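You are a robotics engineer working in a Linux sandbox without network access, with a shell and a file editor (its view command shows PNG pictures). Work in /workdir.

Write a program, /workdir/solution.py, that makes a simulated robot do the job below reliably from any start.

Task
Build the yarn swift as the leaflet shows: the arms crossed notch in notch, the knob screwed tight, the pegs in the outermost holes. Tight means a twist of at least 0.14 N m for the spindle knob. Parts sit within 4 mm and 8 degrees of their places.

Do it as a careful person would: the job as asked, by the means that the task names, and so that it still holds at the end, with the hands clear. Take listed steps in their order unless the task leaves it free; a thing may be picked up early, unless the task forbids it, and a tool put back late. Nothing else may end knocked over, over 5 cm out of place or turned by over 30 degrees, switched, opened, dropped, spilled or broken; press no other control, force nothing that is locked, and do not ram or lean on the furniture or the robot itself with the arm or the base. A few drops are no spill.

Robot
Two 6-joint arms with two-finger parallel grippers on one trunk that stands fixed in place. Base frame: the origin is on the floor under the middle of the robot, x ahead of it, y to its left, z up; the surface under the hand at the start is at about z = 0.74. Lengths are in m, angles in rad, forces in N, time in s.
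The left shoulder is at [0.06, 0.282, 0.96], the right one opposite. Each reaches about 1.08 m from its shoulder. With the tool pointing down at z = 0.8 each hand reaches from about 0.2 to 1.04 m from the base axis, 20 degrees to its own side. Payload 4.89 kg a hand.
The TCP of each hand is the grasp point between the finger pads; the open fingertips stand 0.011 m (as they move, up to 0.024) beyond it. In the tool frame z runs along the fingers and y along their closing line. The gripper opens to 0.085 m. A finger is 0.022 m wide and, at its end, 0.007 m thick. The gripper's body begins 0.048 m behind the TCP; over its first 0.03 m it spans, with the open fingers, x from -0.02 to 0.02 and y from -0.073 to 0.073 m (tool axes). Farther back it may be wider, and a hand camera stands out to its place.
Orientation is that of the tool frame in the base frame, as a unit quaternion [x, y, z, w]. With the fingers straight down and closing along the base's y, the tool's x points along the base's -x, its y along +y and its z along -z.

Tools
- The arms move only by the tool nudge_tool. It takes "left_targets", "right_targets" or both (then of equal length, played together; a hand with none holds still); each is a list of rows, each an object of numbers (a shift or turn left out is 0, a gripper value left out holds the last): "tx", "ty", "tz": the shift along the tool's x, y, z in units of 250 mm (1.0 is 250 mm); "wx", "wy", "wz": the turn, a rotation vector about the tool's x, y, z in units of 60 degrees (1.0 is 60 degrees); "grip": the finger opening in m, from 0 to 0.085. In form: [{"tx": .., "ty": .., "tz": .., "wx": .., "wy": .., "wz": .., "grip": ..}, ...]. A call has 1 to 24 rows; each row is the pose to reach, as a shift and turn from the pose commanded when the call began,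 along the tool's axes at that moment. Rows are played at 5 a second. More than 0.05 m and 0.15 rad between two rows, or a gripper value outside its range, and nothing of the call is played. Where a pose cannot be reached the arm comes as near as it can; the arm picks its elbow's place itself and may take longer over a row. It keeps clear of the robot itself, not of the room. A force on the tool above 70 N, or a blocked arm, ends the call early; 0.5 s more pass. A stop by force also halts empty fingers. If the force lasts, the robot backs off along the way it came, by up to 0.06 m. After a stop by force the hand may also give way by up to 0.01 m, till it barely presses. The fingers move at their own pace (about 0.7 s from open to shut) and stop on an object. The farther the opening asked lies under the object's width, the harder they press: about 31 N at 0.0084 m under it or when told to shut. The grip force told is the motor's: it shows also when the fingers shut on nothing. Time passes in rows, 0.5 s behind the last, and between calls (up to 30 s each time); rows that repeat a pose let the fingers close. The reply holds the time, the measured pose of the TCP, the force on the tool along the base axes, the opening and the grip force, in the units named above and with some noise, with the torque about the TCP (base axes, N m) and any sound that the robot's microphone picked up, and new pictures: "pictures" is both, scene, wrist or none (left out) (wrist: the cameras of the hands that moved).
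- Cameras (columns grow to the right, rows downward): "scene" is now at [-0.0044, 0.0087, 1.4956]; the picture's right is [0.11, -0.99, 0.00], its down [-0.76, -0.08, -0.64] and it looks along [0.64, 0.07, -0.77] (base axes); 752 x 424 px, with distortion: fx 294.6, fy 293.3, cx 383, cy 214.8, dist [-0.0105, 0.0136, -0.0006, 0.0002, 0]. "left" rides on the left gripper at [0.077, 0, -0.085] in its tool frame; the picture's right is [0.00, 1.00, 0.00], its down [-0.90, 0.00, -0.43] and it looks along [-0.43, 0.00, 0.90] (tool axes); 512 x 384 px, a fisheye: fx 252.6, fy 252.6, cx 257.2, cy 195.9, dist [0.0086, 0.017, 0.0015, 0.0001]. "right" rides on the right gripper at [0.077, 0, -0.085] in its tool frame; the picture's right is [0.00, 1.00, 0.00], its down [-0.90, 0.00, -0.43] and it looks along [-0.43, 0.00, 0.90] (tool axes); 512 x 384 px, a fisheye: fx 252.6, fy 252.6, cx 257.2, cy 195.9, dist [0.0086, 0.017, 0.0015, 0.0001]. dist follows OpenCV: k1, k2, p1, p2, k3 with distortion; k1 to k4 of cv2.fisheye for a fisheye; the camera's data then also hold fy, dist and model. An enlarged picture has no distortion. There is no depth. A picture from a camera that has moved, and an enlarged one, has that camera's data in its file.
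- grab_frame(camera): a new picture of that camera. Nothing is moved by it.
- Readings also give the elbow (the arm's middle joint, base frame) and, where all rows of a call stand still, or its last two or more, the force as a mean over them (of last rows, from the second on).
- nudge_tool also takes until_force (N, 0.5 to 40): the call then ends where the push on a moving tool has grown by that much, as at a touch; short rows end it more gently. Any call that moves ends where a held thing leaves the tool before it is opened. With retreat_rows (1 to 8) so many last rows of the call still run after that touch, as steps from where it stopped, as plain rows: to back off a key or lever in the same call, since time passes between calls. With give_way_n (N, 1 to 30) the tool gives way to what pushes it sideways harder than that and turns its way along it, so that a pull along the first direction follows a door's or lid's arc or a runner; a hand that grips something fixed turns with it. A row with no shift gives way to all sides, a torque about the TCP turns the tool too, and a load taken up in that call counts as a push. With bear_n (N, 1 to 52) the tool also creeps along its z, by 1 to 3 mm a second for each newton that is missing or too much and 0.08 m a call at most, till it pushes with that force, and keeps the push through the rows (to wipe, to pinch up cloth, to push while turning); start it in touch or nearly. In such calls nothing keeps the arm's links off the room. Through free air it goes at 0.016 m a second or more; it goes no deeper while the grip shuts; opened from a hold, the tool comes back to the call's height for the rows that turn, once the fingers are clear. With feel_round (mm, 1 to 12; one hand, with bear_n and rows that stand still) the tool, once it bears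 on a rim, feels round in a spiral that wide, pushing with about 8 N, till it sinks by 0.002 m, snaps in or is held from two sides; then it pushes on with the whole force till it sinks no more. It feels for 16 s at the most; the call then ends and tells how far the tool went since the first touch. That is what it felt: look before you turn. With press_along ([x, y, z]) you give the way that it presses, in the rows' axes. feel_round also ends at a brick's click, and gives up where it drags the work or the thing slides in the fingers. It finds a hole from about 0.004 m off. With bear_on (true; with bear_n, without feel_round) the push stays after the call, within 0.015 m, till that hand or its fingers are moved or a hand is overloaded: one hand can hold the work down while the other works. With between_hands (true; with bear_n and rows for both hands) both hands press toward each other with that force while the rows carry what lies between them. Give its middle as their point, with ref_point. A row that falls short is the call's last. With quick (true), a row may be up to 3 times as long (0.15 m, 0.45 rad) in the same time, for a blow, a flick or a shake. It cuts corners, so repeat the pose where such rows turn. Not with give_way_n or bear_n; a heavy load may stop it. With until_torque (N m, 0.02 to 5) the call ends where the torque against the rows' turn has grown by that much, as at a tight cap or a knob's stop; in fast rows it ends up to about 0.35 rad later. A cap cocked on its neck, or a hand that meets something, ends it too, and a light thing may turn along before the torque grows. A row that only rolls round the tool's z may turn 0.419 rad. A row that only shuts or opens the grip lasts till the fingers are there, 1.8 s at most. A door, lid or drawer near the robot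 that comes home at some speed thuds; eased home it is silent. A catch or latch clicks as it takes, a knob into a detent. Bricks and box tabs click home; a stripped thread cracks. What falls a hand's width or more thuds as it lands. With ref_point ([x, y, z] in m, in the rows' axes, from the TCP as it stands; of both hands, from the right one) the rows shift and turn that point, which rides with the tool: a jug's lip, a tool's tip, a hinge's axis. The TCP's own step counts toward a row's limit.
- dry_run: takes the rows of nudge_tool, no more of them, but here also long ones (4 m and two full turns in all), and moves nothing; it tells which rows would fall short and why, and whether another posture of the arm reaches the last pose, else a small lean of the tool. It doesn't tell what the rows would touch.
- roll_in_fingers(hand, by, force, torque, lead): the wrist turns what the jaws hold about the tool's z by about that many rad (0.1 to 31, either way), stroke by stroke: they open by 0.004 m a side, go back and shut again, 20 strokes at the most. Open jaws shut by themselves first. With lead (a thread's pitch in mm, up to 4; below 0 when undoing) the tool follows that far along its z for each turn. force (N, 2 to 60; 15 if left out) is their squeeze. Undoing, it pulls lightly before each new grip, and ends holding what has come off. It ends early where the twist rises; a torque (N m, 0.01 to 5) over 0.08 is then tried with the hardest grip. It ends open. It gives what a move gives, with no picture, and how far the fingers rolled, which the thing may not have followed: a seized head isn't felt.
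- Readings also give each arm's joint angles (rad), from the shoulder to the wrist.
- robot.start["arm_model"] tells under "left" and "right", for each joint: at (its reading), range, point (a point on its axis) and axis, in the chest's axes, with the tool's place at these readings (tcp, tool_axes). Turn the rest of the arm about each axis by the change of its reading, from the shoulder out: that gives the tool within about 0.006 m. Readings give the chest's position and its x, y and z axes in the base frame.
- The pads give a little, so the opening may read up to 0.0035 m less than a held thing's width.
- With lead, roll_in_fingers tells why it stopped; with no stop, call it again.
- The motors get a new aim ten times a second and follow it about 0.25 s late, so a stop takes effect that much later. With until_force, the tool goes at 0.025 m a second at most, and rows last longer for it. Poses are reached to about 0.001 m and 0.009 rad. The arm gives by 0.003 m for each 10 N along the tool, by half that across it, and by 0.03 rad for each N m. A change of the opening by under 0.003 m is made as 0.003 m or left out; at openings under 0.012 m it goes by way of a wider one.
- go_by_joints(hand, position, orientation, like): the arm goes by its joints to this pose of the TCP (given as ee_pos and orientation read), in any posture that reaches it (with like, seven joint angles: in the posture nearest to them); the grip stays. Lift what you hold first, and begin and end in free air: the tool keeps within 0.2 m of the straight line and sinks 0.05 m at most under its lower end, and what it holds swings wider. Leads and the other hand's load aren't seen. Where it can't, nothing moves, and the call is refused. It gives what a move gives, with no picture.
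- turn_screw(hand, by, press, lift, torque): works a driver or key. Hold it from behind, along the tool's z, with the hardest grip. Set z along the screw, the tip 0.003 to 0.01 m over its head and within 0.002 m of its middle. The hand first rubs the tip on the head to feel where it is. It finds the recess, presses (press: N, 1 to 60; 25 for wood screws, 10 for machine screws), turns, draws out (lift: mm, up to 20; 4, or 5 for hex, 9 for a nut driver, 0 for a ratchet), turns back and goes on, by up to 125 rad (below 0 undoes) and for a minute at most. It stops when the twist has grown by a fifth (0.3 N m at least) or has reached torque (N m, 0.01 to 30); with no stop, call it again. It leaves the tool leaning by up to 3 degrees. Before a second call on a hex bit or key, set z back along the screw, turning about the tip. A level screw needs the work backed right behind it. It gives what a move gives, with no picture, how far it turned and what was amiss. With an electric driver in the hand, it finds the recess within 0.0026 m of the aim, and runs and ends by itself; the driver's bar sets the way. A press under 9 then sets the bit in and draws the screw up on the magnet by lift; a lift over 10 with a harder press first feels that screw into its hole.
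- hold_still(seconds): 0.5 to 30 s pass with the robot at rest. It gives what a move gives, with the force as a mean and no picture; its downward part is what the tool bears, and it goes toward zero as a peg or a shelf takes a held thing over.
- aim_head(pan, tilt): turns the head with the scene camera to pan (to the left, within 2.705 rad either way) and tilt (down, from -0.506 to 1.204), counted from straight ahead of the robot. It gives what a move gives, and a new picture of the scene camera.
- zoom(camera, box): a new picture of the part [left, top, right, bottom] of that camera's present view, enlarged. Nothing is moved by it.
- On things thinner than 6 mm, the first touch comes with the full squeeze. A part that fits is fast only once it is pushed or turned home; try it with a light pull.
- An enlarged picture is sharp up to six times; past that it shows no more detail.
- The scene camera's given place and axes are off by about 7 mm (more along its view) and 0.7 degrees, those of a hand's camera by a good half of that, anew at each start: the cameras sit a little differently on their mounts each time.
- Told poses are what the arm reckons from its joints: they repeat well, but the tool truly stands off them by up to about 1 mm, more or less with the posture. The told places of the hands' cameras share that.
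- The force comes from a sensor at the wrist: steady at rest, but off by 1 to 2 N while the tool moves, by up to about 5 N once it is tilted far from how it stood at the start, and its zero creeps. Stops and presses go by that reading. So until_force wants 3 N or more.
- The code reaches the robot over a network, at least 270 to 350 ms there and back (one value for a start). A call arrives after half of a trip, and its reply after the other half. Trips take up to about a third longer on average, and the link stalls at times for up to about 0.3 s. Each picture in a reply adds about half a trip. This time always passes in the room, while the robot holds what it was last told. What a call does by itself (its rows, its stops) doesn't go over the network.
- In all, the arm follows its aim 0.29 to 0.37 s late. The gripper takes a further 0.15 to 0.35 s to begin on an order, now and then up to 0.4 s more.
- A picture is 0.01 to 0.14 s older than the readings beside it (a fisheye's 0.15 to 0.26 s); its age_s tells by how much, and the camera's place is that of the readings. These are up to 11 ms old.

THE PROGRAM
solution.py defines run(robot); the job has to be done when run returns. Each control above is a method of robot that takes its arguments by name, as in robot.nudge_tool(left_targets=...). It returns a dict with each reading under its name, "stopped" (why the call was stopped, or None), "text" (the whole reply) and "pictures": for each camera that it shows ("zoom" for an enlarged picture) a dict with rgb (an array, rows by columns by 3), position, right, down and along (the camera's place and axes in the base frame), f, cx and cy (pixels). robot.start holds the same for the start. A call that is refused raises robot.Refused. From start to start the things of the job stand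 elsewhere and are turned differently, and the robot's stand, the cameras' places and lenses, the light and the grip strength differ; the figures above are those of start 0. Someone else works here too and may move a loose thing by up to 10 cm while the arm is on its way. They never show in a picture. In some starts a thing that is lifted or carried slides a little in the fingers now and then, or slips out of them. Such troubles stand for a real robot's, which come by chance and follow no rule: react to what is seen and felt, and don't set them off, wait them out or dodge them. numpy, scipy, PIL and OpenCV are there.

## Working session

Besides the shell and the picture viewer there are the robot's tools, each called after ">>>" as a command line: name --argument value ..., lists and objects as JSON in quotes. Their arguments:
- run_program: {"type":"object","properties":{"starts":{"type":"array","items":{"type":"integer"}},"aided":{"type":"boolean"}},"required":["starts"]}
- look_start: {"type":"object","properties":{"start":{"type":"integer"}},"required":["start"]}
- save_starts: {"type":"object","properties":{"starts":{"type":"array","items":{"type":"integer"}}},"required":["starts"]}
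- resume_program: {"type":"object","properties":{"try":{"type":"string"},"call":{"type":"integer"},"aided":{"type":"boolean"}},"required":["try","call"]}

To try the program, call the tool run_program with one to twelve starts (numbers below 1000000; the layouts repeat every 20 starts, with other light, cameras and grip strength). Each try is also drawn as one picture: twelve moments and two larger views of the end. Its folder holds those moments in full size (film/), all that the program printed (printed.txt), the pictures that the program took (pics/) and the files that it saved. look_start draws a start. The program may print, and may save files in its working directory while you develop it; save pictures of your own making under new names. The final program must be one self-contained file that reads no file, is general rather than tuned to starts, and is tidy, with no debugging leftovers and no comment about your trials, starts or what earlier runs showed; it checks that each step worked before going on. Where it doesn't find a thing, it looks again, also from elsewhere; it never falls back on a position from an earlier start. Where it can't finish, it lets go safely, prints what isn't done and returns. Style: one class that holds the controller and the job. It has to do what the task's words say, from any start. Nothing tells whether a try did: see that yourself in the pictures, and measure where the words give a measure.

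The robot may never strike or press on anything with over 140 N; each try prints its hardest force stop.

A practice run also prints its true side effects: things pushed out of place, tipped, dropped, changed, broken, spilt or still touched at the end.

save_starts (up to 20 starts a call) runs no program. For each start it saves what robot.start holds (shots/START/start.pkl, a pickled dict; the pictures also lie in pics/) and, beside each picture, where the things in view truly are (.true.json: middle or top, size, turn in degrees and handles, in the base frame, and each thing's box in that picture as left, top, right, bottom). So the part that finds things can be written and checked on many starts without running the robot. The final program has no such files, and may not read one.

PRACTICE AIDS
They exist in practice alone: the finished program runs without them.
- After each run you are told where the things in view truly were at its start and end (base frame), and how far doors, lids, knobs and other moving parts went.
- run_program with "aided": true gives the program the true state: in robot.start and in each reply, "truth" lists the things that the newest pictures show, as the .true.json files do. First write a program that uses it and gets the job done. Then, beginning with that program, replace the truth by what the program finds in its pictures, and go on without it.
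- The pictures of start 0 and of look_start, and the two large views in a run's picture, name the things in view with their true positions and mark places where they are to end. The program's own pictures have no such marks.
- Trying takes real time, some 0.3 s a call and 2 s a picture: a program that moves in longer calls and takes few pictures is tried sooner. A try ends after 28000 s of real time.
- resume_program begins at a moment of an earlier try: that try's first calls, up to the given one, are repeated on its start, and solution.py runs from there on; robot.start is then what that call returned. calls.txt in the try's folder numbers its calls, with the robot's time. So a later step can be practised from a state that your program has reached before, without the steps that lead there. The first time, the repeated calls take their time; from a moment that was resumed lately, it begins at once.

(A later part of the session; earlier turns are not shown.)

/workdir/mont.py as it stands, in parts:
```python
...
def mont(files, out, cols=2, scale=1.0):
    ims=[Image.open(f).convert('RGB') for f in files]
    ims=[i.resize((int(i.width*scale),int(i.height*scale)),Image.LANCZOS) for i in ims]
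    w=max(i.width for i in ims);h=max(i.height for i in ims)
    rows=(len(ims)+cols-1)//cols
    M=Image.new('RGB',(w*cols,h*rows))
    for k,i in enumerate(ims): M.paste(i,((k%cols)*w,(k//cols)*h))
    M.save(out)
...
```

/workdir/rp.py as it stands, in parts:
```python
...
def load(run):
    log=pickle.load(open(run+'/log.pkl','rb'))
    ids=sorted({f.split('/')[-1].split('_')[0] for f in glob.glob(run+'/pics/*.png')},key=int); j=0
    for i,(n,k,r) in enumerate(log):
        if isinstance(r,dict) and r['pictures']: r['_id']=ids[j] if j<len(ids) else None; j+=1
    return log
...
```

>>> run_program --starts '[1,6,11,12,13,14]' --aided true

```text
start 1: the program ran to its end; ended at 1337 s after 353 calls; force stops 0; side effects: sw arm0 on the floor; picture: runs/016_start1/film.png
truly, at the start (base frame, m): swift foot middle [0.56, -0.012, 0.797], turned -90.0 degrees; spindle column middle [0.412, 0.295, 0.767], turned -91.0 degrees; thrust ring middle [0.413, 0.395, 0.749], turned -91.0 degrees; nylon collar middle [0.536, -0.307, 0.749], turned 78.0 degrees; swift arm middle [0.361, -0.012, 0.762], turned -94.0 degrees; swift arm middle [0.41, -0.016, 0.762], turned -94.0 degrees; swift peg middle [0.503, 0.389, 0.791], turned -91.0 degrees; yarn roller middle [0.583, 0.388, 0.772], turned -91.0 degrees; swift peg middle [0.502, 0.299, 0.791], turned -91.0 degrees; yarn roller middle [0.582, 0.298, 0.772], turned -91.0 degrees; swift peg middle [0.494, -0.314, 0.791], turned -87.0 degrees; yarn roller middle [0.619, -0.343, 0.772], turned 103.0 degrees; swift peg middle [0.499, -0.404, 0.791], turned -87.0 degrees; yarn roller middle [0.551, -0.393, 0.772], turned 114.0 degrees; spindle knob middle [0.548, -0.453, 0.757], turned -39.0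 degrees; spindle parts tray middle [0.503, 0.344, 0.751], turned -91.0 degrees
truly, at the end (base frame, m): swift foot middle [0.56, -0.012, 0.797], turned -90.0 degrees; spindle column middle [0.56, -0.012, 0.784], turned -120.0 degrees; thrust ring middle [0.56, -0.012, 0.811], turned -99.0 degrees; nylon collar middle [0.536, -0.307, 0.749], turned 78.0 degrees; swift arm middle [0.41, -0.016, 0.762], turned -94.0 degrees; swift peg middle [0.503, 0.389, 0.791], turned -91.0 degrees; yarn roller middle [0.583, 0.388, 0.772], turned -91.0 degrees; swift peg middle [0.502, 0.299, 0.791], turned -91.0 degrees; yarn roller middle [0.582, 0.298, 0.772], turned -91.0 degrees; swift peg middle [0.494, -0.314, 0.791], turned -87.0 degrees; yarn roller middle [0.619, -0.343, 0.772], turned 103.0 degrees; swift peg middle [0.499, -0.404, 0.791], turned -87.0 degrees; yarn roller middle [0.551, -0.393, 0.772], turned 114.0 degrees; spindle knob middle [0.548, -0.453, 0.757], turned -39.0 degrees; spindle parts tray middle [0.503, 0.344, 0.751], turned -91.0 degrees; swift peg tray middle [0.496, -0.359, 0.751], turned -87.0 degrees
>
#317   toppled lower arm <[448.37  79.71 764.78] ax [-996.64   81.12] h -94.7 s 0.53> <[448.54  79.17 755.73] ax [-996.76   80.09] h -94.6 s 0.34>
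#318   toppled lower arm <[420.95  72.2  765.49] ax [996.1 -88.2] h 84.9 s 0.50> <[420.59  69.72 757.41] ax [996.7  -79.07] h 85.4 s 0.58>
#319   toppled lower arm <[446.78  59.06 764.55] ax [-996.52   82.91] h -94.8 s 0.42> <[446.8   56.76 757.19] ax [-996.75   80.25] h -94.6 s 0.39>
#319 grasp lower arm yaw -5.0 tilt 0.0 (0.018, 0.003888888888888889) (np.True_, np.True_, np.float64(0.007890164832709384)) 0.012
#322 pick lower arm <[423.08 172.19 772.14] ax [ -79.4  -996.83] h -4.5 s 0.50> [-9.71 -1.21 -7.51]
#325 gripped 0.0 [-0.6, -0.5, 0.1] [-0.44 -0.43  0.25  2.25  0.54 -3.21]
Trouble with the lower arm: the fingers did not shut on the lower arm
#326 TROUBLE
#329 foot <[558.98 -12.9  739.81] ax [0. 0.] h -0.0 s 0.81>
#333   toppled lower arm <[406.38 103.66 765.81] ax [996.37 -84.47] h 85.2 s 0.46> <[406.66 103.97 758.75] ax [996.07 -82.91] h 85.2 s 0.30>
#334   toppled lower arm <[403.28 173.06 765.79] ax [ -70.55 -997.25] h -4.0 s 0.45> <[411.37 172.17 779.89] ax [ -78.9  -996.41] h -4.6 s 0.00>
#335   toppled lower arm <[399.63 173.67 765.67] ax [  -5.41 -999.98] h -0.3 s 0.43> <[398.26 182.9  758.92] ax [ -78.03 -996.5 ] h -4.5 s 0.00>
#339   toppled lower arm <[424.49 173.29 765.81] ax [ -66.3  -997.25] h -3.8 s 0.76> <[424.86 173.69 773.96] ax [ -80.07 -995.24] h -4.6 s 0.68>
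#340   toppled lower arm <[447.66  70.55 764.77] ax [-996.61   81.95] h -94.7 s 0.53> <[448.37  75.49 754.36] ax [-996.73   80.44] h -94.6 s 0.40>
#341   toppled lower arm <[420.96  71.91 765.34] ax [996.04 -88.84] h 84.9 s 0.50> <[421.03  73.87 756.2 ] ax [996.63 -80.12] h 85.4 s 0.28>
#342   toppled lower arm <[446.82  59.19 764.57] ax [-996.44   83.89] h -94.8 s 0.50> <[446.86  56.95 757.33] ax [-996.72   80.55] h -94.6 s 0.39>
#342 grasp lower arm yaw -5.0 tilt 0.0 (0.018, 0.003888888888888889) (np.True_, np.True_, np.float64(0.007211617753273054)) 0.011319764652142583
#345 pick lower arm <[421.65 172.5  766.79] ax [ -79.47 -996.84] h -4.6 s 0.45> [-3.21 -1.19 -7.17]
#348 gripped 0.0 [-0.4, -0.5, -0.2] [-0.05 -0.75  0.31  1.62  2.9  -1.53]
Trouble with the lower arm: the fingers did not shut on the lower arm
#349 TROUBLE
#352 foot <[558.93 -13.11 739.81] ax [ 0. -0.] h -0.0 s 0.86>
Stopped: the lower arm could not be put on. Not done: lower arm, upper arm, collar, knob, tightening the knob, pegs, rollers.
real 2931 cpu 873

start 6: the program ran to its end; ended at 1105 s after 268 calls; force stops 0; side effects: none; picture: runs/016_start6/film.png
truly, at the start (base frame, m): swift foot middle [0.66, -0.062, 0.797], turned -90.0 degrees; spindle column middle [0.501, 0.262, 0.767], turned -90.0 degrees; thrust ring middle [0.502, 0.362, 0.749], turned -90.0 degrees; nylon collar middle [0.538, -0.386, 0.749], turned 14.0 degrees; swift arm middle [0.462, -0.057, 0.762], turned -91.0 degrees; swift arm middle [0.512, -0.058, 0.762], turned -91.0 degrees; swift peg middle [0.592, 0.357, 0.791], turned -90.0 degrees; yarn roller middle [0.672, 0.357, 0.772], turned -90.0 degrees; swift peg middle [0.591, 0.267, 0.791], turned -90.0 degrees; yarn roller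 middle [0.671, 0.267, 0.772], turned -90.0 degrees; swift peg middle [0.6, -0.347, 0.791], turned -90.0 degrees; yarn roller middle [0.509, -0.321, 0.772], turned -129.0 degrees; swift peg middle [0.6, -0.437, 0.791], turned -90.0 degrees; yarn roller middle [0.654, -0.4, 0.772], turned -54.0 degrees; spindle knob middle [0.535, -0.489, 0.757], turned -140.0 degrees; spindle parts tray middle [0.592, 0.312, 0.751], turned -90.0 degrees
truly, at the end (base frame, m): swift foot middle [0.66, -0.062, 0.797], turned -90.0 degrees; spindle column middle [0.66, -0.062, 0.784], turned -119.0 degrees; thrust ring middle [0.66, -0.062, 0.811], turned -119.0 degrees; nylon collar middle [0.661, -0.062, 0.837], turned 42.0 degrees; swift arm middle [0.66, -0.062, 0.824], turned 0.0 degrees; swift arm middle [0.66, -0.062, 0.824], turned -91.0 degrees; swift peg middle [0.592, 0.357, 0.791], turned -90.0 degrees; yarn roller middle [0.672, 0.357, 0.772], turned -90.0 degrees; swift peg middle [0.591, 0.267, 0.791], turned -90.0 degrees; yarn roller middle [0.671, 0.267, 0.772], turned -90.0 degrees; swift peg middle [0.6, -0.347, 0.791], turned -90.0 degrees; yarn roller middle [0.509, -0.321, 0.772], turned -129.0 degrees; swift peg middle [0.6, -0.437, 0.791], turned -90.0 degrees; yarn roller middle [0.654, -0.4, 0.772], turned -54.0 degrees; spindle knob middle [0.557, -0.382, 0.763], turned -99.0 degrees; spindle parts tray middle [0.592, 0.312, 0.751], turned -90.0 degrees
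-62.1 859. ]
#203 inserted 0.46995527639404067 [-2.0, -0.9, 9.1] [660.6 -62.1 859. ]
#203 inserted 0.46995527639404067 [-2.0, -0.9, 9.1] [660.6 -62.1 859. ]
#203 inserted 0.46995527639404067 [-2.0, -0.9, 9.1] [660.6 -62.1 859. ]
#206 sits collar <[660.89 -61.96 833.86] ax [ 1.11 -1.23] h -90.8 s 0.77> [0.33 0.15 0.51]
#208 grasp knob yaw -90.0 tilt 0.0 (0.036, 0.0) (np.True_, np.True_, np.float64(0.005045632174040772)) 0.006616428500835669
#211 pick knob <[ 535.34 -489.38  745.44] ax [0. 0.] h -0.0 s 0.94> [-0.21 -0.    0.29]
#214 gripped 0.036 [0.3, 0.2, 0.2] [-1.02  0.16 -0.19 -1.41 -4.24 -2.83]
#216 DROP knob 0.0 [ 535.41 -489.59  893.48]
#217 TEXT nudge_tool heard: thud
Trouble with the knob: the knob has left the fingers
#218 TROUBLE
#220   rival <[659.82 -62.34 740.33] ax [0. 0.] h -0.0 s 0.44> <[659.78 -62.35 740.33] ax [0. 0.] h -0.0 s 0.43>
#220 foot <[659.82 -62.34 740.33] ax [0. 0.] h -0.0 s 0.44>
#220 cross <[659.75 -62.03 815.39] ax [0. 0.] h 89.1 s 0.86>
#223   checked peg 0.45 <[ 593.45 -502.63  746.04] ax [ 0. -0.] h -0.0 s 0.18>
#224   checked peg 0.42 <[ 666.15 -501.98  745.4 ] ax [0. 0.] h -0.0 s 0.16>
#227   checked knob 0.43 <[ 596.27 -459.25  743.78] ax [-0.  0.] h 0.0 s 0.22>
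#228   toppled knob <[ 608.76 -456.98  763.67] ax [-994.24 -107.16] h -83.8 s 0.44> <[ 608.57 -462.61  763.35] ax [-992.12 -125.05] h -82.8 s 0.20>
#237   checked knob 0.45 <[ 557.07 -380.67  746.65] ax [-0.  0.] h 0.0 s 0.19>
#238   toppled knob <[ 564.5  -389.31  763.19] ax [-689.92  723.88] h -136.4 s 0.47> <[ 562.7  -388.69  769.7 ] ax [-706.29  693.77] h -134.6 s 0.42>
#241   checked peg 0.44 <[ 541.7  -121.15  744.86] ax [-0.  0.] h 0.0 s 0.16>
#242   toppled knob <[ 566.27 -392.66  762.51] ax [-636.22  771.5 ] h -140.5 s 0.45> <[ 566.57 -391.84  762.04] ax [-663.45  746.44] h -138.4 s 0.40>
#249   toppled knob <[867.12 -30.59 762.6 ] ax [-999.95    8.06] h -90.5 s 0.46> <[864.02 -30.8  774.44] ax [-999.92    4.38] h -90.3 s 0.29>
#261   toppled knob <[597.8  551.97 763.74] ax [-912.9  -408.17] h -65.9 s 0.48> <[600.17 553.54 759.17] ax [-912.21 -404.84] h -66.1 s 0.29>
#264   toppled knob <[705.88 547.15 763.6 ] ax [-998.84  -48.17] h -87.2 s 0.43> <[707.83 546.93 764.56] ax [-995.37   -3.14] h -89.7 s 0.40>
#267   toppled knob <[682.19 572.   763.27] ax [-928.66 -370.93] h -68.2 s 0.42> <[677.66 566.91 751.97] ax [-926.36 -375.57] h -67.9 s 0.30>
Stopped: no loose knob is to be seen. Not done: knob, tightening the knob, pegs, rollers.
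real 3541 cpu 1526

start 11: the program ran to its end; ended at 1858 s after 469 calls; force stops 0; side effects: none; picture: runs/016_start11/film.png
truly, at the start (base frame, m): swift foot middle [0.61, 0.088, 0.797], turned -90.0 degrees; spindle column middle [0.488, 0.392, 0.767], turned -79.0 degrees; thrust ring middle [0.469, 0.49, 0.749], turned -79.0 degrees; nylon collar middle [0.632, -0.335, 0.749], turned -32.0 degrees; swift arm middle [0.41, 0.088, 0.762], turned -90.0 degrees; swift arm middle [0.46, 0.088, 0.762], turned -90.0 degrees; swift peg middle [0.558, 0.502, 0.791], turned -79.0 degrees; yarn roller middle [0.636, 0.518, 0.772], turned -79.0 degrees; swift peg middle [0.576, 0.414, 0.791], turned -79.0 degrees; yarn roller middle [0.654, 0.43, 0.772], turned -79.0 degrees; swift peg middle [0.55, -0.197, 0.791], turned -90.0 degrees; yarn roller middle [0.676, -0.219, 0.772], turned 71.0 degrees; swift peg middle [0.55, -0.287, 0.791], turned -90.0 degrees; yarn roller middle [0.607, -0.265, 0.772], turned 61.0 degrees; spindle knob middle [0.44, -0.254, 0.757], turned -15.0 degrees; swift peg tray middle [0.55, -0.242, 0.751], turned -90.0 degrees
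truly, at the end (base frame, m): swift foot middle [0.61, 0.088, 0.797], turned -90.0 degrees; spindle column middle [0.61, 0.088, 0.784], turned -126.0 degrees; thrust ring middle [0.61, 0.088, 0.811], turned -98.0 degrees; nylon collar middle [0.61, 0.088, 0.837], turned 92.0 degrees; swift arm middle [0.61, 0.088, 0.824], turned -90.0 degrees; swift arm middle [0.609, 0.088, 0.824], turned -179.0 degrees; swift peg middle [0.617, 0.334, 0.757], turned 9.0 degrees; yarn roller middle [0.636, 0.518, 0.772], turned -79.0 degrees; swift peg middle [0.774, 0.09, 0.861], turned -91.0 degrees; yarn roller middle [0.654, 0.43, 0.772], turned -79.0 degrees; swift peg middle [0.445, 0.086, 0.861], turned -49.0 degrees; yarn roller middle [0.676, -0.219, 0.772], turned 71.0 degrees; swift peg middle [0.61, -0.078, 0.861], turned -70.0 degrees; yarn roller middle [0.607, -0.265, 0.772], turned 61.0 degrees; spindle knob middle [0.61, 0.088, 0.854], turned 19.0 degrees; spindle parts tray middle [0.567, 0.458, 0.751], turned -79.0 degrees
 [-999.96    3.67] h -90.2 s 0.18>
#427 grasp peg yaw -99.0 tilt 0.0 (0.012, 0.0) (np.True_, np.False_, np.float64(-0.0017242867229230949)) 0.0
#430 pick peg <[623.19 376.08 766.87] ax [-140.32 -958.17] h -9.2 s 0.73> [-0.95 -0.14  0.75]
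Trouble with the peg: the fingers met something beside the peg
#432 TROUBLE
#436   rival <[609.74  86.91 739.71] ax [0. 0.] h -0.0 s 0.40> <[609.72  86.85 739.71] ax [0. 0.] h -0.0 s 0.40>
#436 foot <[609.74  86.91 739.71] ax [0. 0.] h -0.0 s 0.40>
#436 cross <[609.73  86.8  815.34] ax [-0. -0.] h 0.7 s 0.73>
#439   toppled peg <[625.54 375.57 756.11] ax [-183.12 -981.14] h -10.6 s 0.46> <[626.63 376.78 750.34] ax [-166.67 -978.32] h -9.7 s 0.55>
#440   toppled peg <[682.69 378.75 755.82] ax [  32.1 -997.5] h 1.8 s 0.42> <[680.34 380.08 762.49] ax [  33.96 -996.7 ] h 2.0 s 0.11>
#445   toppled peg <[628.33 376.48 755.68] ax [-216.39 -974.33] h -12.5 s 0.53> <[624.31 376.   766.37] ax [-147.95 -958.53] h -9.5 s 0.76>
#446   toppled peg <[501.83 155.68 756.15] ax [-997.73   41.52] h -92.4 s 0.42> <[501.29 156.77 747.53] ax [-999.91    6.69] h -90.4 s 0.26>
#447   toppled peg <[683.27 377.91 755.88] ax [ -16.13 -998.  ] h -0.9 s 0.40> <[682.4  377.45 755.21] ax [  -6.02 -999.13] h -0.3 s 0.10>
#447 grasp peg yaw -99.0 tilt 0.0 (0.012, 0.0) (np.True_, np.False_, np.float64(-0.001723943589254451)) 0.0
#450 pick peg <[623.23 376.05 766.78] ax [-142.02 -958.28] h -9.3 s 0.75> [-1.08  0.05  0.41]
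Trouble with the peg: the fingers met something beside the peg
#452 TROUBLE
#456   rival <[609.86  87.03 739.7 ] ax [0. 0.] h -0.0 s 0.42> <[609.83  86.96 739.7 ] ax [0. 0.] h -0.0 s 0.42>
#456 foot <[609.86  87.03 739.7 ] ax [0. 0.] h -0.0 s 0.42>
#456 cross <[609.69  86.87 815.13] ax [ 0. -0.] h 0.7 s 0.69>
#459   toppled peg <[625.83 375.7  755.68] ax [-184.41 -980.86] h -10.6 s 0.51> <[626.82 376.63 749.8 ] ax [-169.32 -978.98] h -9.9 s 0.57>
#459 grasp peg yaw -100.0 tilt 0.0 (0.012, 0.0) (np.True_, np.False_, np.float64(-0.0017420615996880117)) 0.0
#462 pick peg <[623.53 375.76 765.59] ax [-145.27 -967.32] h -8.8 s 0.70> [-3.29 -0.87 15.8 ]
Trouble with the peg: the fingers met something beside the peg
#464 TROUBLE
#468   rival <[609.63  86.95 739.71] ax [ 0. -0.] h -0.0 s 0.41> <[609.56  86.84 739.7 ] ax [ 0. -0.] h -0.0 s 0.41>
#468 foot <[609.63  86.95 739.71] ax [ 0. -0.] h -0.0 s 0.41>
#468 cross <[609.41  87.05 814.37] ax [0. 0.] h -89.8 s 0.70>
Stopped: the peg could not be put on. Not done: pegs, rollers.
real 4006 cpu 1137

start 12: the program ran to its end; ended at 1568 s after 374 calls; force stops 0; side effects: none; picture: runs/016_start12/film.png
truly, at the start (base frame, m): swift foot middle [0.61, -0.012, 0.797], turned -90.0 degrees; spindle column middle [0.49, 0.298, 0.767], turned -86.0 degrees; thrust ring middle [0.484, 0.398, 0.749], turned -86.0 degrees; nylon collar middle [0.428, -0.275, 0.749], turned 115.0 degrees; swift arm middle [0.417, -0.01, 0.762], turned -92.0 degrees; swift arm middle [0.467, -0.012, 0.762], turned -92.0 degrees; swift peg middle [0.574, 0.399, 0.791], turned -86.0 degrees; yarn roller middle [0.654, 0.404, 0.772], turned -86.0 degrees; swift peg middle [0.579, 0.309, 0.791], turned -86.0 degrees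; yarn roller middle [0.659, 0.314, 0.772], turned -86.0 degrees; swift peg middle [0.55, -0.297, 0.791], turned -90.0 degrees; yarn roller middle [0.622, -0.32, 0.772], turned -177.0 degrees; swift peg middle [0.55, -0.387, 0.791], turned -90.0 degrees; yarn roller middle [0.664, -0.397, 0.772], turned 59.0 degrees; spindle knob middle [0.577, -0.435, 0.757], turned -142.0 degrees; spindle parts tray middle [0.577, 0.354, 0.751], turned -86.0 degrees
truly, at the end (base frame, m): swift foot middle [0.61, -0.012, 0.797], turned -90.0 degrees; spindle column middle [0.61, -0.012, 0.784], turned -88.0 degrees; thrust ring middle [0.61, -0.012, 0.811], turned -111.0 degrees; nylon collar middle [0.61, -0.012, 0.837], turned 139.0 degrees; swift arm middle [0.61, -0.012, 0.824], turned -90.0 degrees; swift arm middle [0.609, -0.012, 0.824], turned 0.0 degrees; swift peg middle [0.444, -0.013, 0.861], turned -121.0 degrees; yarn roller middle [0.654, 0.404, 0.772], turned -86.0 degrees; swift peg middle [0.774, -0.011, 0.861], turned -108.0 degrees; yarn roller middle [0.659, 0.314, 0.772], turned -86.0 degrees; swift peg middle [0.549, -0.317, 0.797], turned -89.0 degrees; yarn roller middle [0.622, -0.32, 0.772], turned -177.0 degrees; swift peg middle [0.61, -0.177, 0.861], turned -79.0 degrees; yarn roller middle [0.664, -0.397, 0.772], turned 59.0 degrees; spindle knob middle [0.61, -0.012, 0.854], turned -38.0 degrees; spindle parts tray middle [0.577, 0.354, 0.751], turned -86.0 degrees
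h 0.9 s 0.44>
#320   checked peg 0.43 <[465.5  -11.85 745.15] ax [-0. -0.] h 0.0 s 0.34>
#321   toppled peg <[484.6   55.13 757.13] ax [-995.8    69.39] h -94.0 s 0.46> <[488.11  58.18 748.67] ax [-993.36   51.88] h -93.0 s 0.30>
#322   toppled peg <[491.85  -8.37 756.15] ax [-125.21 -990.45] h -7.2 s 0.41> <[494.39  -3.2  750.  ] ax [-140.24 -990.11] h -8.1 s 0.26>
#323   toppled peg <[369.97 -66.65 756.3 ] ax [997.63 -39.86] h 87.7 s 0.41> <[371.15 -66.67 756.7 ] ax [998.84 -19.11] h 88.9 s 0.49>
#326   toppled peg <[483.21 -84.3  755.31] ax [-997.04   50.19] h -92.9 s 0.41> <[483.09 -83.63 754.97] ax [-998.23   40.62] h -92.3 s 0.27>
#329   toppled peg <[ 522.72 -207.65  756.29] ax [   4.66 -998.21] h 0.3 s 0.48> <[ 516.09 -208.82  766.64] ax [  32.12 -997.56] h 1.8 s 0.38>
#330   toppled peg <[ 544.98 -207.34  755.91] ax [  42.24 -996.98] h 2.4 s 0.42> <[ 550.13 -209.16  773.15] ax [  41.47 -997.52] h 2.4 s 0.41>
#333   toppled peg <[746.94  -5.82 756.  ] ax [  24.8  -998.03] h 1.4 s 0.41> <[747.36 -12.51 749.57] ax [  11.08 -997.83] h 0.6 s 0.20>
#336   checked peg 0.47 <[ 610.02 -150.62  744.05] ax [ 0. -0.] h 0.0 s 0.51>
#337   checked peg 0.43 <[ 610.19 -145.03  745.02] ax [ 0. -0.] h 0.0 s 0.40>
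#343   checked peg 0.44 <[483.61 165.57 744.76] ax [ 0. -0.] h -0.0 s 0.25>
#344   toppled peg <[509.74  60.05 755.17] ax [-998.16    7.14] h -90.4 s 0.55> <[509.52  57.9  749.76] ax [-999.46   20.64] h -91.2 s 0.32>
#345   toppled peg <[509.92  73.07 756.17] ax [-998.71   13.87] h -90.8 s 0.55> <[509.65  77.76 767.91] ax [-999.42   21.41] h -91.2 s 0.12>
#346   toppled peg <[680.65 261.9  756.03] ax [  -6.14 -998.01] h -0.4 s 0.50> <[685.26 261.53 765.89] ax [  61.37 -992.92] h 3.4 s 0.27>
#347   toppled peg <[581.5  255.73 756.  ] ax [  16.88 -997.94] h 1.0 s 0.47> <[587.37 254.64 771.43] ax [  63.98 -992.16] h 3.6 s 0.25>
#352   toppled peg <[696.43 261.6  756.17] ax [  23.94 -998.09] h 1.4 s 0.41> <[695.34 264.68 748.85] ax [  61.95 -997.92] h 3.6 s 0.04>
#356   toppled peg <[ 519.46 -446.67  756.07] ax [  16.05 -998.02] h 0.9 s 0.51> <[ 525.04 -441.87  773.7 ] ax [   2.68 -996.83] h 0.2 s 0.22>
#357   toppled peg <[ 538.58 -446.61  756.04] ax [  12.01 -997.96] h 0.7 s 0.47> <[ 533.34 -441.31  767.51] ax [   3.15 -996.95] h 0.2 s 0.20>
#369   toppled peg <[501.06 447.5  755.76] ax [-46.59 997.31] h -177.3 s 0.41> <[503.8  452.66 749.53] ax [-59.74 997.33] h -176.6 s 0.14>
Stopped: no loose peg is to be seen. Not done: pegs, rollers.
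real 3676 cpu 1020

start 13: the program ran to its end; ended at 1411 s after 438 calls; force stops 0; side effects: none; picture: runs/016_start13/film.png
truly, at the start (base frame, m): swift foot middle [0.66, -0.062, 0.797], turned -90.0 degrees; spindle column middle [0.523, 0.242, 0.767], turned -94.0 degrees; thrust ring middle [0.529, 0.342, 0.749], turned -94.0 degrees; nylon collar middle [0.47, -0.399, 0.749], turned -173.0 degrees; swift arm middle [0.45, -0.069, 0.762], turned -89.0 degrees; swift arm middle [0.5, -0.068, 0.762], turned -89.0 degrees; swift peg middle [0.619, 0.331, 0.791], turned -94.0 degrees; yarn roller middle [0.699, 0.326, 0.772], turned -94.0 degrees; swift peg middle [0.613, 0.241, 0.791], turned -94.0 degrees; yarn roller middle [0.693, 0.236, 0.772], turned -94.0 degrees; swift peg middle [0.582, -0.356, 0.791], turned -87.0 degrees; yarn roller middle [0.525, -0.335, 0.772], turned 170.0 degrees; swift peg middle [0.586, -0.446, 0.791], turned -87.0 degrees; yarn roller middle [0.471, -0.309, 0.772], turned -61.0 degrees; spindle knob middle [0.641, -0.394, 0.757], turned -13.0 degrees; spindle parts tray middle [0.616, 0.286, 0.751], turned -94.0 degrees
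truly, at the end (base frame, m): swift foot middle [0.66, -0.062, 0.797], turned -90.0 degrees; spindle column middle [0.661, -0.062, 0.784], turned 85.0 degrees; thrust ring middle [0.661, -0.062, 0.811], turned -122.0 degrees; nylon collar middle [0.66, -0.062, 0.837], turned -145.0 degrees; swift arm middle [0.66, -0.062, 0.824], turned -90.0 degrees; swift arm middle [0.661, -0.062, 0.824], turned 0.0 degrees; swift peg middle [0.546, 0.067, 0.749], turned 174.0 degrees; yarn roller middle [0.699, 0.326, 0.772], turned -94.0 degrees; swift peg middle [0.496, -0.062, 0.861], turned -140.0 degrees; yarn roller middle [0.693, 0.236, 0.772], turned -94.0 degrees; swift peg middle [0.826, -0.063, 0.861], turned -72.0 degrees; yarn roller middle [0.525, -0.335, 0.772], turned 170.0 degrees; swift peg middle [0.66, -0.227, 0.861], turned -69.0 degrees; yarn roller middle [0.471, -0.309, 0.772], turned -61.0 degrees; spindle knob middle [0.66, -0.062, 0.854], turned -49.0 degrees; spindle parts tray middle [0.616, 0.286, 0.751], turned -94.0 degrees
eside the peg
#406 TROUBLE
#409   rival <[659.69 -62.74 739.44] ax [0. 0.] h -0.0 s 0.42> <[ 601.62 -147.39  739.47] ax [-0.  0.] h 0.0 s 0.24>
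#409 foot <[659.69 -62.74 739.44] ax [0. 0.] h -0.0 s 0.42>
#409 cross <[660.12 -62.48 814.21] ax [0. 0.] h -89.9 s 0.81>
#412   toppled peg <[550.05 110.97 754.32] ax [ -93.57 -993.48] h -5.4 s 0.72> <[550.49 111.2  751.65] ax [ -93.23 -993.37] h -5.4 s 0.64>
#413   toppled peg <[536.64   2.99 755.87] ax [ 95.05 993.57] h 174.5 s 0.47> <[536.98   2.2  749.15] ax [116.68 991.67] h 173.3 s 0.31>
#414   toppled peg <[542.56   3.94 755.51] ax [-997.65  -22.37] h -88.7 s 0.43> <[543.52   2.05 747.26] ax [-994.78  -24.08] h -88.6 s 0.46>
#415   toppled peg <[542.46  14.23 755.81] ax [-997.42  -25.17] h -88.6 s 0.42> <[541.71  15.25 762.67] ax [-994.72  -27.35] h -88.4 s 0.51>
#415 grasp peg yaw -95.0 tilt 0.0 (0.012, 0.0) (np.True_, np.False_, np.float64(-0.0016643786886791014)) 0.0
#418 pick peg <[550.3  109.84 746.74] ax [ -93.69 -995.12] h -5.4 s 0.70> [-0.19 -1.35 -4.92]
Trouble with the peg: the fingers met something beside the peg
#420 TROUBLE
#423   rival <[659.46 -63.04 739.44] ax [0. 0.] h -0.0 s 0.41> <[ 601.27 -152.2   739.47] ax [-0.  0.] h -0.0 s 0.28>
#423 foot <[659.46 -63.04 739.44] ax [0. 0.] h -0.0 s 0.41>
#423 cross <[659.81 -62.7  814.09] ax [0. 0.] h 90.1 s 0.78>
#426   toppled peg <[550.22 110.6  754.44] ax [ -92.12 -993.59] h -5.3 s 0.73> <[550.77 110.82 751.34] ax [ -94.35 -993.49] h -5.4 s 0.64>
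#427   toppled peg <[536.97   2.68 755.45] ax [ 90.86 993.84] h 174.8 s 0.46> <[535.88   2.87 756.19] ax [116.07 992.07] h 173.3 s 0.30>
#428   toppled peg <[542.86  -8.6  755.55] ax [-997.76  -21.78] h -88.7 s 0.45> <[543.95  -0.18 746.82] ax [-994.93  -25.19] h -88.6 s 0.54>
#429   toppled peg <[542.69  14.08 755.66] ax [-997.4   -27.04] h -88.4 s 0.44> <[542.17  14.96 762.08] ax [-995.11  -27.39] h -88.4 s 0.46>
#429 grasp peg yaw -95.0 tilt 0.0 (0.012, 0.0) (np.True_, np.False_, np.float64(-0.0016654817577629872)) 0.0
#432 pick peg <[550.43 109.76 746.68] ax [ -93.78 -995.12] h -5.4 s 0.69> [-0.34 -1.06 -4.66]
Trouble with the peg: the fingers met something beside the peg
#434 TROUBLE
#437   rival <[659.75 -62.67 739.45] ax [0. 0.] h -0.0 s 0.41> <[ 601.35 -155.97  739.47] ax [-0.  0.] h -0.0 s 0.25>
#437 foot <[659.75 -62.67 739.45] ax [0. 0.] h -0.0 s 0.41>
#437 cross <[660.15 -62.4  814.27] ax [0. 0.] h -89.9 s 0.79>
Stopped: the peg could not be put on. Not done: pegs, rollers.
real 3177 cpu 583

start 14: the program ran to its end; ended at 905 s after 210 calls; force stops 0; side effects: sw arm1 on the floor; picture: runs/016_start14/film.png
truly, at the start (base frame, m): swift foot middle [0.61, 0.088, 0.797], turned -90.0 degrees; spindle column middle [0.465, 0.395, 0.767], turned -89.0 degrees; thrust ring middle [0.462, 0.495, 0.749], turned -89.0 degrees; nylon collar middle [0.475, -0.161, 0.749], turned -104.0 degrees; swift arm middle [0.41, 0.088, 0.762], turned -90.0 degrees; swift arm middle [0.46, 0.088, 0.762], turned -90.0 degrees; swift peg middle [0.552, 0.492, 0.791], turned -89.0 degrees; yarn roller middle [0.632, 0.494, 0.772], turned -89.0 degrees; swift peg middle [0.555, 0.402, 0.791], turned -89.0 degrees; yarn roller middle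 [0.635, 0.404, 0.772], turned -89.0 degrees; swift peg middle [0.55, -0.197, 0.791], turned -90.0 degrees; yarn roller middle [0.448, -0.278, 0.772], turned -161.0 degrees; swift peg middle [0.55, -0.287, 0.791], turned -90.0 degrees; yarn roller middle [0.68, -0.294, 0.772], turned 171.0 degrees; spindle knob middle [0.466, -0.337, 0.757], turned -141.0 degrees; spindle parts tray middle [0.554, 0.447, 0.751], turned -89.0 degrees
truly, at the end (base frame, m): swift foot middle [0.61, 0.088, 0.797], turned -90.0 degrees; spindle column middle [0.61, 0.088, 0.784], turned -107.0 degrees; thrust ring middle [0.611, 0.088, 0.811], turned -107.0 degrees; nylon collar middle [0.475, -0.161, 0.749], turned -104.0 degrees; swift arm middle [0.61, 0.088, 0.824], turned -90.0 degrees; swift arm middle [0.326, 0.037, 0.039], turned 163.0 degrees; swift peg middle [0.552, 0.492, 0.791], turned -89.0 degrees; yarn roller middle [0.632, 0.494, 0.772], turned -89.0 degrees; swift peg middle [0.555, 0.402, 0.791], turned -89.0 degrees; yarn roller middle [0.635, 0.404, 0.772], turned -89.0 degrees; swift peg middle [0.55, -0.197, 0.791], turned -90.0 degrees; yarn roller middle [0.448, -0.278, 0.772], turned -161.0 degrees; swift peg middle [0.55, -0.287, 0.791], turned -90.0 degrees; yarn roller middle [0.68, -0.294, 0.772], turned 171.0 degrees; spindle knob middle [0.466, -0.337, 0.757], turned -141.0 degrees; spindle parts tray middle [0.554, 0.447, 0.751], turned -89.0 degrees
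 h -105.4 s 0.25>
#160   toppled upper arm <[593.56 313.49 765.82] ax [ 77.14 997.01] h -4.4 s 0.62> <[593.45 313.93 765.78] ax [ 38.64 999.13] h -2.2 s 0.36>
#161   toppled upper arm <[794.56 273.4  765.91] ax [263.81 964.56] h -15.3 s 0.41> <[794.21 273.96 779.7 ] ax [219.36 973.9 ] h -12.7 s 0.00>
#162   toppled upper arm <[603.46 239.7  765.59] ax [-997.3    73.28] h 85.8 s 0.40> <[603.12 238.4  759.09] ax [-998.2    49.92] h 87.1 s 0.38>
#170   toppled upper arm <[ 526.92 -114.62  766.09] ax [  -5.53 -999.98] h 179.7 s 0.48> <[ 529.35 -114.13  766.35] ax [  -5.09 -999.92] h 179.7 s 0.24>
#175   toppled upper arm <[337.27 234.55 766.02] ax [999.94   0.98] h -89.9 s 0.63> <[346.28 234.67 759.  ] ax [999.9   -0.31] h -90.0 s 0.00>
#176   toppled upper arm <[509.44 315.   766.2 ] ax [-26.91 999.48] h 1.5 s 0.48> <[509.05 312.13 773.07] ax [-23.11 999.08] h 1.3 s 0.00>
#180   toppled upper arm <[495.13 572.84 765.94] ax [  25.08 -999.61] h -178.6 s 0.51> <[492.2  575.96 760.04] ax [  25.95 -999.08] h -178.5 s 0.00>
#181   toppled upper arm <[496.96 313.63 765.82] ax [-282.4  959.3] h 16.4 s 0.40> <[497.93 317.77 778.68] ax [-272.75  961.99] h 15.8 s 0.20>
#192   toppled upper arm <[ 452.04 -362.23  765.55] ax [121.67 992.51] h -7.0 s 0.48> <[ 454.35 -362.49  759.23] ax [115.89 992.97] h -6.7 s 0.00>
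#193   toppled upper arm <[ 438.58 -351.55  765.89] ax [ 158.37 -987.38] h -170.9 s 0.48> <[ 438.58 -351.85  779.8 ] ax [ 143.61 -989.23] h -171.7 s 0.00>
#194   toppled upper arm <[ 438.13 -352.79  766.22] ax [-598.51  801.12] h 36.8 s 0.44> <[ 439.08 -351.44  780.64] ax [-572.22  820.03] h 34.9 s 0.17>
#199   toppled upper arm <[624.91 589.67 766.11] ax [  36.48 -999.28] h -177.9 s 0.57> <[626.1  586.77 780.03] ax [  24.57 -999.69] h -178.6 s 0.50>
#200   toppled upper arm <[599.23 586.36 765.81] ax [ -57.84 -998.33] h 176.7 s 0.55> <[599.63 586.15 759.04] ax [ -32.18 -999.48] h 178.2 s 0.44>
#201   toppled upper arm <[646.5  587.38 765.97] ax [  21.85 -999.75] h -178.7 s 0.46> <[647.27 587.31 773.07] ax [  24.51 -999.69] h -178.6 s 0.19>
#202   toppled upper arm <[816.69 666.97 765.96] ax [-884.35 -466.83] h 117.8 s 0.45> <[812.74 663.3  776.  ] ax [-885.45 -462.4 ] h 117.5 s 0.21>
#209   toppled upper arm <[436.8  582.28 765.69] ax [  23.24 -999.67] h -178.7 s 0.62> <[440.32 585.04 780.63] ax [  23.97 -999.69] h -178.6 s 0.29>
Stopped: no loose upper arm is to be seen. Not done: upper arm, collar, knob, tightening the knob, pegs, rollers.
real 2080 cpu 630
```

```bash
cd /workdir; for s in 1 6 11 12 13 14; do echo "== $s"; grep "PLAN\|DROP\|^Trouble\|^While\|TEXT nudge\|sits\|Stopped" runs/016_start$s/printed.txt | cut -c1-150 | awk '{k=$0; sub(/^#[0-9]+ /,"",k); if(!(k in c))print; c[k]++}' | sed 's/ax \[.*\] h/ h/' | head -40; done; echo; grep -H "left the tool" runs/0{02,03,04,05,06,07,08,09,10,14}*/printed.txt | cut -c1-110
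```

```text
== 1
#59 PLAN [('ring', 0), ('lower arm', 0), ('peg', 0), ('roller', 0)]
#73 sits column <[559.64 -12.14 762.44]  h -90.0 s 0.86> [-0.13 -0.18  0.59]
#84 DROP ring 0.6995284799338608 [515.92 110.46 890.19]
#85 TEXT nudge_tool heard: thud
Trouble with the ring: the ring has left the fingers
#107 sits ring <[560.21 -12.68 806.89]  h -90.0 s 0.75> [ 0.44 -0.72  0.04]
#119 DROP lower arm 0.0 [357.68 -46.28 891.81]
#120 TEXT nudge_tool heard: thud, thud
Trouble with the lower arm: the lower arm has left the fingers
Trouble with the lower arm: the fingers did not shut on the lower arm
Stopped: the lower arm could not be put on. Not done: lower arm, upper arm, collar, knob, tightening the knob, pegs, rollers.
== 6
#58 PLAN [('knob', 0), ('collar', 0), ('peg', 1), ('roller', 2)]
#72 sits column <[660.81 -62.16 762.79]  h -90.0 s 0.83> [ 0.25 -0.05  0.44]
#88 sits ring <[660.8  -61.9  807.99]  h -90.0 s 0.76> [0.24 0.21 0.64]
#132 sits lower arm <[660.25 -61.91 816.38]  h -90.3 s 0.73> [-0.31  0.2   1.03]
#174 sits upper arm <[660.38 -62.61 815.87]  h -0.2 s 0.76> [-0.18 -0.5   0.51]
#185 DROP collar 0.31067858544285887 [ 576.2  -285.51  891.81]
#186 TEXT nudge_tool heard: thud
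Trouble with the collar: the collar has left the fingers
#206 sits collar <[660.89 -61.96 833.86]  h -90.8 s 0.77> [0.33 0.15 0.51]
#216 DROP knob 0.0 [ 535.41 -489.59  893.48]
Trouble with the knob: the knob has left the fingers
Stopped: no loose knob is to be seen. Not done: knob, tightening the knob, pegs, rollers.
== 11
#60 PLAN [('column', 0), ('upper arm', 0), ('peg', 2), ('roller', 0)]
#68 DROP column 0.0 [488.81 391.41 910.1 ]
#69 TEXT nudge_tool heard: thud
Trouble with the column: the column has left the fingers
#104 sits column <[610.42  88.49 762.01]  h -90.0 s 0.85> [0.38 0.64 0.28]
#122 sits ring <[610.53  87.42 806.98]  h -90.0 s 0.70> [ 0.49 -0.42  0.25]
#141 sits lower arm <[610.14  88.01 816.61]  h -90.0 s 0.73> [0.1  0.17 1.88]
#153 DROP upper arm 0.0 [460.14  52.83 891.43]
Trouble with the upper arm: the upper arm has left the fingers
#201 sits upper arm <[609.91  87.22 814.33]  h -0.1 s 0.78> [-0.13 -0.63 -0.4 ]
#219 sits collar <[610.47  88.06 833.03]  h -90.0 s 0.75> [0.43 0.21 0.3 ]
#235 sits knob <[610.18  88.11 848.99]  h -90.0 s 0.93> [0.14 0.27 0.26]
#247 sits knob <[610.15  87.81 841.78]  h 0.0 s 0.92> [ 0.12 -0.04  0.55]
#265 sits peg <[609.94 -77.56 816.19]  h -90.1 s 0.71> [ 0.1  -0.4  -0.54]
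#283 sits peg <[444.94  86.51 816.72]  h -179.7 s 0.83> [-0.11 -0.39 -0.01]
#294 DROP peg 0.29771239357344204 [ 623.    379.18 1001.15]
Trouble with the peg: the peg has left the fingers
#315 sits peg <[774.91  89.29 815.9 ]  h 0.4 s 0.78> [-0.13  0.38 -0.83]
Trouble with the peg: the fingers met something beside the peg
Stopped: the peg could not be put on. Not done: pegs, rollers.
== 12
#57 PLAN [('column', 0), ('ring', 0), ('peg', 1), ('roller', 0)]
#65 DROP column 0.0 [489.53 298.95 910.51]
#66 TEXT nudge_tool heard: thud
Trouble with the column: the column has left the fingers
#101 sits column <[609.58 -11.01 762.07]  h -90.0 s 0.84> [0.03 0.29 0.29]
#112 DROP ring 0.0 [483.1  399.18 889.91]
Trouble with the ring: the ring has left the fingers
#133 sits ring <[609.79 -11.4  806.77]  h -90.0 s 0.70> [ 0.24 -0.1  -0.02]
#151 sits lower arm <[609.7  -11.45 816.19]  h -90.0 s 0.76> [ 0.16 -0.15  1.4 ]
#169 sits upper arm <[609.38 -11.29 816.55]  h 0.4 s 0.71> [-0.16  0.01  1.76]
#186 sits collar <[609.35 -10.76 833.28]  h -89.9 s 0.75> [-0.19  0.54  0.49]
#202 sits knob <[609.69 -11.15 849.26]  h -89.9 s 0.92> [0.14 0.15 0.47]
#221 sits knob <[609.8  -11.19 841.73]  h -0.0 s 0.94> [0.25 0.11 0.44]
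#239 sits peg <[ 609.5  -176.7   816.63]  h -90.0 s 0.78> [-0.18 -0.4  -0.16]
#250 DROP peg 0.0 [ 550.42 -296.32 1001.29]
Trouble with the peg: the peg has left the fingers
#275 sits peg <[774.47 -10.11 816.77]  h 0.1 s 0.68> [-0.07  1.01 -0.02]
#292 sits peg <[444.28 -12.65 816.74]  h -179.5 s 0.73> [-0.26  0.09 -0.05]
Trouble with the peg: the peg is not where it was
Stopped: no loose peg is to be seen. Not done: pegs, rollers.
== 13
#61 PLAN [('column', 0), ('collar', 0), ('peg', 2), ('roller', 3)]
#69 DROP column 0.0 [522.88 242.44 910.72]
#70 TEXT nudge_tool heard: thud
Trouble with the column: the column has left the fingers
#100 TEXT nudge_tool heard: thud | stopped in row 10 (right hand): the held thing left the tool; the commanded pose is now the measured one
#105 sits column <[660.79 -61.37 762.53]  h -90.0 s 0.02> [0.77 0.55 1.06]
#137 sits column <[660.47 -61.99 761.67]  h -90.0 s 0.87> [ 0.44 -0.07  0.19]
#153 sits ring <[660.9  -62.19 806.48]  h -90.0 s 0.74> [ 0.88 -0.26  0.01]
#171 sits lower arm <[660.45 -61.56 815.7 ]  h -89.9 s 0.75> [0.43 0.37 1.22]
#189 sits upper arm <[660.3  -62.19 814.54]  h 0.2 s 0.71> [ 0.28 -0.27  0.07]
#200 DROP collar 0.0 [ 470.1  -398.9   890.45]
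Trouble with the collar: the collar has left the fingers
#221 sits collar <[660.31 -61.49 832.7 ]  h -89.6 s 0.73> [0.28 0.44 0.23]
#237 sits knob <[659.85 -61.3  848.89]  h -89.6 s 0.92> [-0.17  0.63  0.42]
#253 sits knob <[659.72 -61.87 841.47]  h -0.0 s 0.90> [-0.3   0.06  0.5 ]
#271 sits peg <[ 660.66 -227.22  816.37]  h -89.8 s 0.78> [-0.05 -0.29 -0.1 ]
#289 sits peg <[825.47 -61.8  816.46]  h 0.2 s 0.77> [ 0.45 -0.37 -0.02]
#300 DROP peg 0.47080620130432627 [ 560.51  145.85 1000.99]
Trouble with the peg: the peg has left the fingers
#321 sits peg <[495.84 -62.56 815.99]  h -179.8 s 0.78> [ 0.81 -0.12 -0.48]
Trouble with the peg: the fingers met something beside the peg
Stopped: the peg could not be put on. Not done: pegs, rollers.
== 14
#59 PLAN [('lower arm', 0), ('upper arm', 0), ('peg', 3), ('roller', 3)]
#73 sits column <[610.32  88.14 761.94]  h -90.0 s 0.83> [0.7  0.06 0.07]
#89 sits ring <[610.24  87.8  807.28]  h -90.0 s 0.74> [ 0.63 -0.28  0.41]
#101 DROP lower arm 0.27478109851331495 [464.42  63.02 892.11]
Trouble with the lower arm: the lower arm has left the fingers
#118 TEXT nudge_tool heard: thud, thud
#124 sits lower arm <[610.08  88.6  815.5 ]  h -90.3 s 0.78> [0.47 0.52 0.63]
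Stopped: no loose upper arm is to be seen. Not done: upper arm, collar, knob, tightening the knob, pegs, rollers.

runs/005_start0/printed.txt:#41 TEXT nudge_tool stopped in row 5 (left hand): the held thing left the tool; th
runs/009_start7/printed.txt:#101 TEXT nudge_tool stopped in row 5 (left hand): the held thing left the tool; t
runs/009_start7/printed.txt:Trouble with the lower arm: stopped in row 5 (left hand): the held thing left the 
runs/010_start16/printed.txt:#83 TEXT nudge_tool stopped in row 6 (left hand): the held thing left the tool; t
runs/010_start16/printed.txt:Trouble with the ring: stopped in row 6 (left hand): the held thing left the tool
runs/010_start16/printed.txt:#120 TEXT nudge_tool stopped in row 5 (left hand): the held thing left the tool; 
runs/010_start16/printed.txt:Trouble with the lower arm: stopped in row 5 (left hand): the held thing left the
runs/010_start17/printed.txt:#120 TEXT nudge_tool stopped in row 5 (left hand): the held thing left the tool; 
runs/010_start17/printed.txt:Trouble with the upper arm: stopped in row 5 (left hand): the held thing left the
runs/014_start16/printed.txt:#353 TEXT nudge_tool stopped in row 5 (left hand): the held thing left the tool; 
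runs/014_start8/printed.txt:#84 TEXT nudge_tool stopped in row 5 (left hand): the held thing left the tool; th
runs/014_start8/printed.txt:#291 TEXT nudge_tool stopped in row 13 (left hand): the held thing left the tool; 
```

```bash
cd /workdir && awk '/^#(9[0-9]|1[0-2][0-9]) |^Trouble/' runs/016_start14/printed.txt | cut -c1-190 | uniq | head -30; awk '/^#(7[0-9]|8[0-9]|9[0-9]|10[0-5]) /' runs/016_start13/printed.txt | cut -c1-190 | uniq| grep -v checked; python3 - <<'E'
import rp,mont,glob
def f(run,i):
    run='runs/'+run; log=rp.load(run)
    while not (isinstance(log[i][2],dict) and log[i][2]['pictures']): i-=1
    print(run,i,log[i][0])
    return glob.glob(f"{run}/pics/{log[i][2]['_id']}_{list(log[i][2]['pictures'])[0]}.png")[0]
mont.mont([f('016_start14',105),f('016_start14',109),f('016_start14',113),f('016_start6',236),f('016_start6',238),f('016_start11',444),f('016_start11',450),f('016_start12',297),f('016_start12',300),f('016_start13',411),f('016_start13',418),f('016_start13',99)],'tmp/a.png',4,0.7)
E
```

```text
#92   checked collar 0.62 <[465.24  88.13 746.29] ax [-0.  0.] h -0.0 s 0.32>
#93 grasp lower arm yaw -90.0 tilt 0.0 (0.026, 0.003888888888888889) (np.True_, np.True_, np.float64(-0.0019863083314862057)) 0.003177474398307706
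#96 pick lower arm <[409.61  88.32 752.86] ax [-0.  0.] h -90.0 s 0.87> [-0.63  0.47  1.92]
#99 gripped 0.026 [0.4, 0.3, 1.0] [ 0.55  0.14 -0.05  4.24  1.42  3.46]
#101 DROP lower arm 0.27478109851331495 [464.42  63.02 892.11]
Trouble with the lower arm: the lower arm has left the fingers
#103 TROUBLE
#105 foot <[608.95  87.38 739.84] ax [ 0. -0.] h -0.0 s 0.85>
#108   checked collar 0.48 <[474.42  95.15 745.35] ax [ 0. -0.] h 0.0 s 0.32>
#110   rival <[469.14  92.41 769.74] ax [ 0. -0.] h -93.6 s 0.63> <[469.2   92.52 769.11] ax [ 5.94 -1.1 ] h -93.6 s 0.63>
#110 arm lower arm <[469.26  92.67 769.31] ax [ 0. -0.] h -93.6 s 0.75>
#110 grasp lower arm yaw -94.0 tilt 0.0 (0.026, 0.003888888888888889) (np.True_, np.True_, np.float64(0.006777948669160192)) 0.012
#113 pick lower arm <[469.17  93.25 770.25] ax [ 0. -0.] h -93.6 s 0.78> [-0.09  0.58  0.94]
#116 gripped 0.026 [-0.7, -0.7, 0.2] [-0.54  0.15  0.24 -2.83  0.09 -0.73]
#118 TEXT nudge_tool heard: thud, thud
#119 in hand lower arm <[640.63  88.19 876.64] ax [-11.39  -3.26] h -90.3 s 0.94> change [ 0.05  0.53  3.03  5.02  1.63 -1.92] open 0.026
#119 target tip <[609.77  88.05 853.86] ax [0. 0.] h -0.0 s 0.81> [ 0.16 -0.03 -0.  ]
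#121 inserted 0.05609739139489367 [0.7, -0.3, 0.9] [609.27  52.87 837.38]
#124 sits lower arm <[610.08  88.6  815.5 ] ax [-0.51  9.43] h -90.3 s 0.78> [0.47 0.52 0.63]
#128   toppled upper arm <[590.24  84.11 765.97] ax [ 148.09 -988.96] h -171.5 s 0.57> <[590.76  83.51 780.11] ax [ 131.24 -991.25] h -172.5 s 0.26>
#129   toppled upper arm <[609.79  95.8  766.01] ax [-878.54  477.57] h 61.5 s 0.43> <[610.39  96.96 773.15] ax [-877.08  478.62] h 61.4 s 0.22>
#70 TEXT nudge_tool heard: thud
#71 TROUBLE
#73 foot <[659.41 -62.61 739.43] ax [ 0. -0.] h -0.0 s 0.87>
#76   toppled column <[438.07 215.39 761.7 ] ax [-905.97  423.34] h -115.0 s 0.58> <[437.97 217.96 754.56] ax [-893.78  447.35] h -116.6 s 0.73>
#77   toppled column <[471.98 377.57 764.45] ax [997.37 -72.42] h 85.8 s 0.53> <[472.38 376.98 764.12] ax [997.53 -70.17] h 86.0 s 0.30>
#78   toppled column <[403.58 249.15 764.01] ax [ 896.9  -441.72] h 63.8 s 0.49> <[398.84 240.04 758.32] ax [ 891.67 -451.29] h 63.2 s 0.45>
#79   toppled column <[444.09 229.3  764.21] ax [-895.77  444.12] h -116.4 s 0.48> <[439.13 220.04 757.16] ax [-894.92  444.64] h -116.4 s 0.46>
#79 grasp column yaw 153.0 tilt 0.0 (0.04, 0.0) (np.True_, np.True_, np.float64(0.004706992117156093)) 0.0073845221628641294
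#83 pick column <[438.78 218.43 758.14] ax [-895.    446.07] h -116.5 s 0.76> [0.81 0.48 3.58]
#86 gripped 0.0368 [-1.0, -0.8, 0.1] [ 0.68  0.61  0.08 -0.04 -0.36 -0.07]
#90 in hand column <[ 581.02   10.8  1070.47] ax [ 895.49 -445.09] h 63.6 s 0.94> change [ 0.62  0.02  0.48 -0.59  0.   -0.  ] open 0.0368
#91 grasp column yaw 65.0 tilt 0.0 (0.04, 0.0) (np.True_, np.True_, np.float64(0.010865535292701735)) 0.012
#96 gripped 0.0372 [-0.1, 0.2, -0.8] [ 0.05  0.05  0.06 -1.29  1.77  0.08]
#100 TEXT nudge_tool heard: thud | stopped in row 10 (right hand): the held thing left the tool; the commanded pose is now the measured one
#100 resync [-0.02 -0.85  0.39  0.94  0.2  -0.68] [677.2 -56.6 917.4]
#100 TROUBLE
#102 foot <[659.87 -62.31 739.45] ax [ 0. -0.] h -0.0 s 0.86>
#105 sits column <[660.79 -61.37 762.53] ax [2.73 2.55] h -90.0 s 0.02> [0.77 0.55 1.06]
runs/016_start14 105 grab_frame
runs/016_start14 109 grab_frame
runs/016_start14 113 zoom
runs/016_start6 236 zoom
runs/016_start6 238 zoom
runs/016_start11 444 zoom
runs/016_start11 450 zoom
runs/016_start12 296 zoom
runs/016_start12 300 zoom
runs/016_start13 411 zoom
runs/016_start13 418 zoom
runs/016_start13 90 zoom
```

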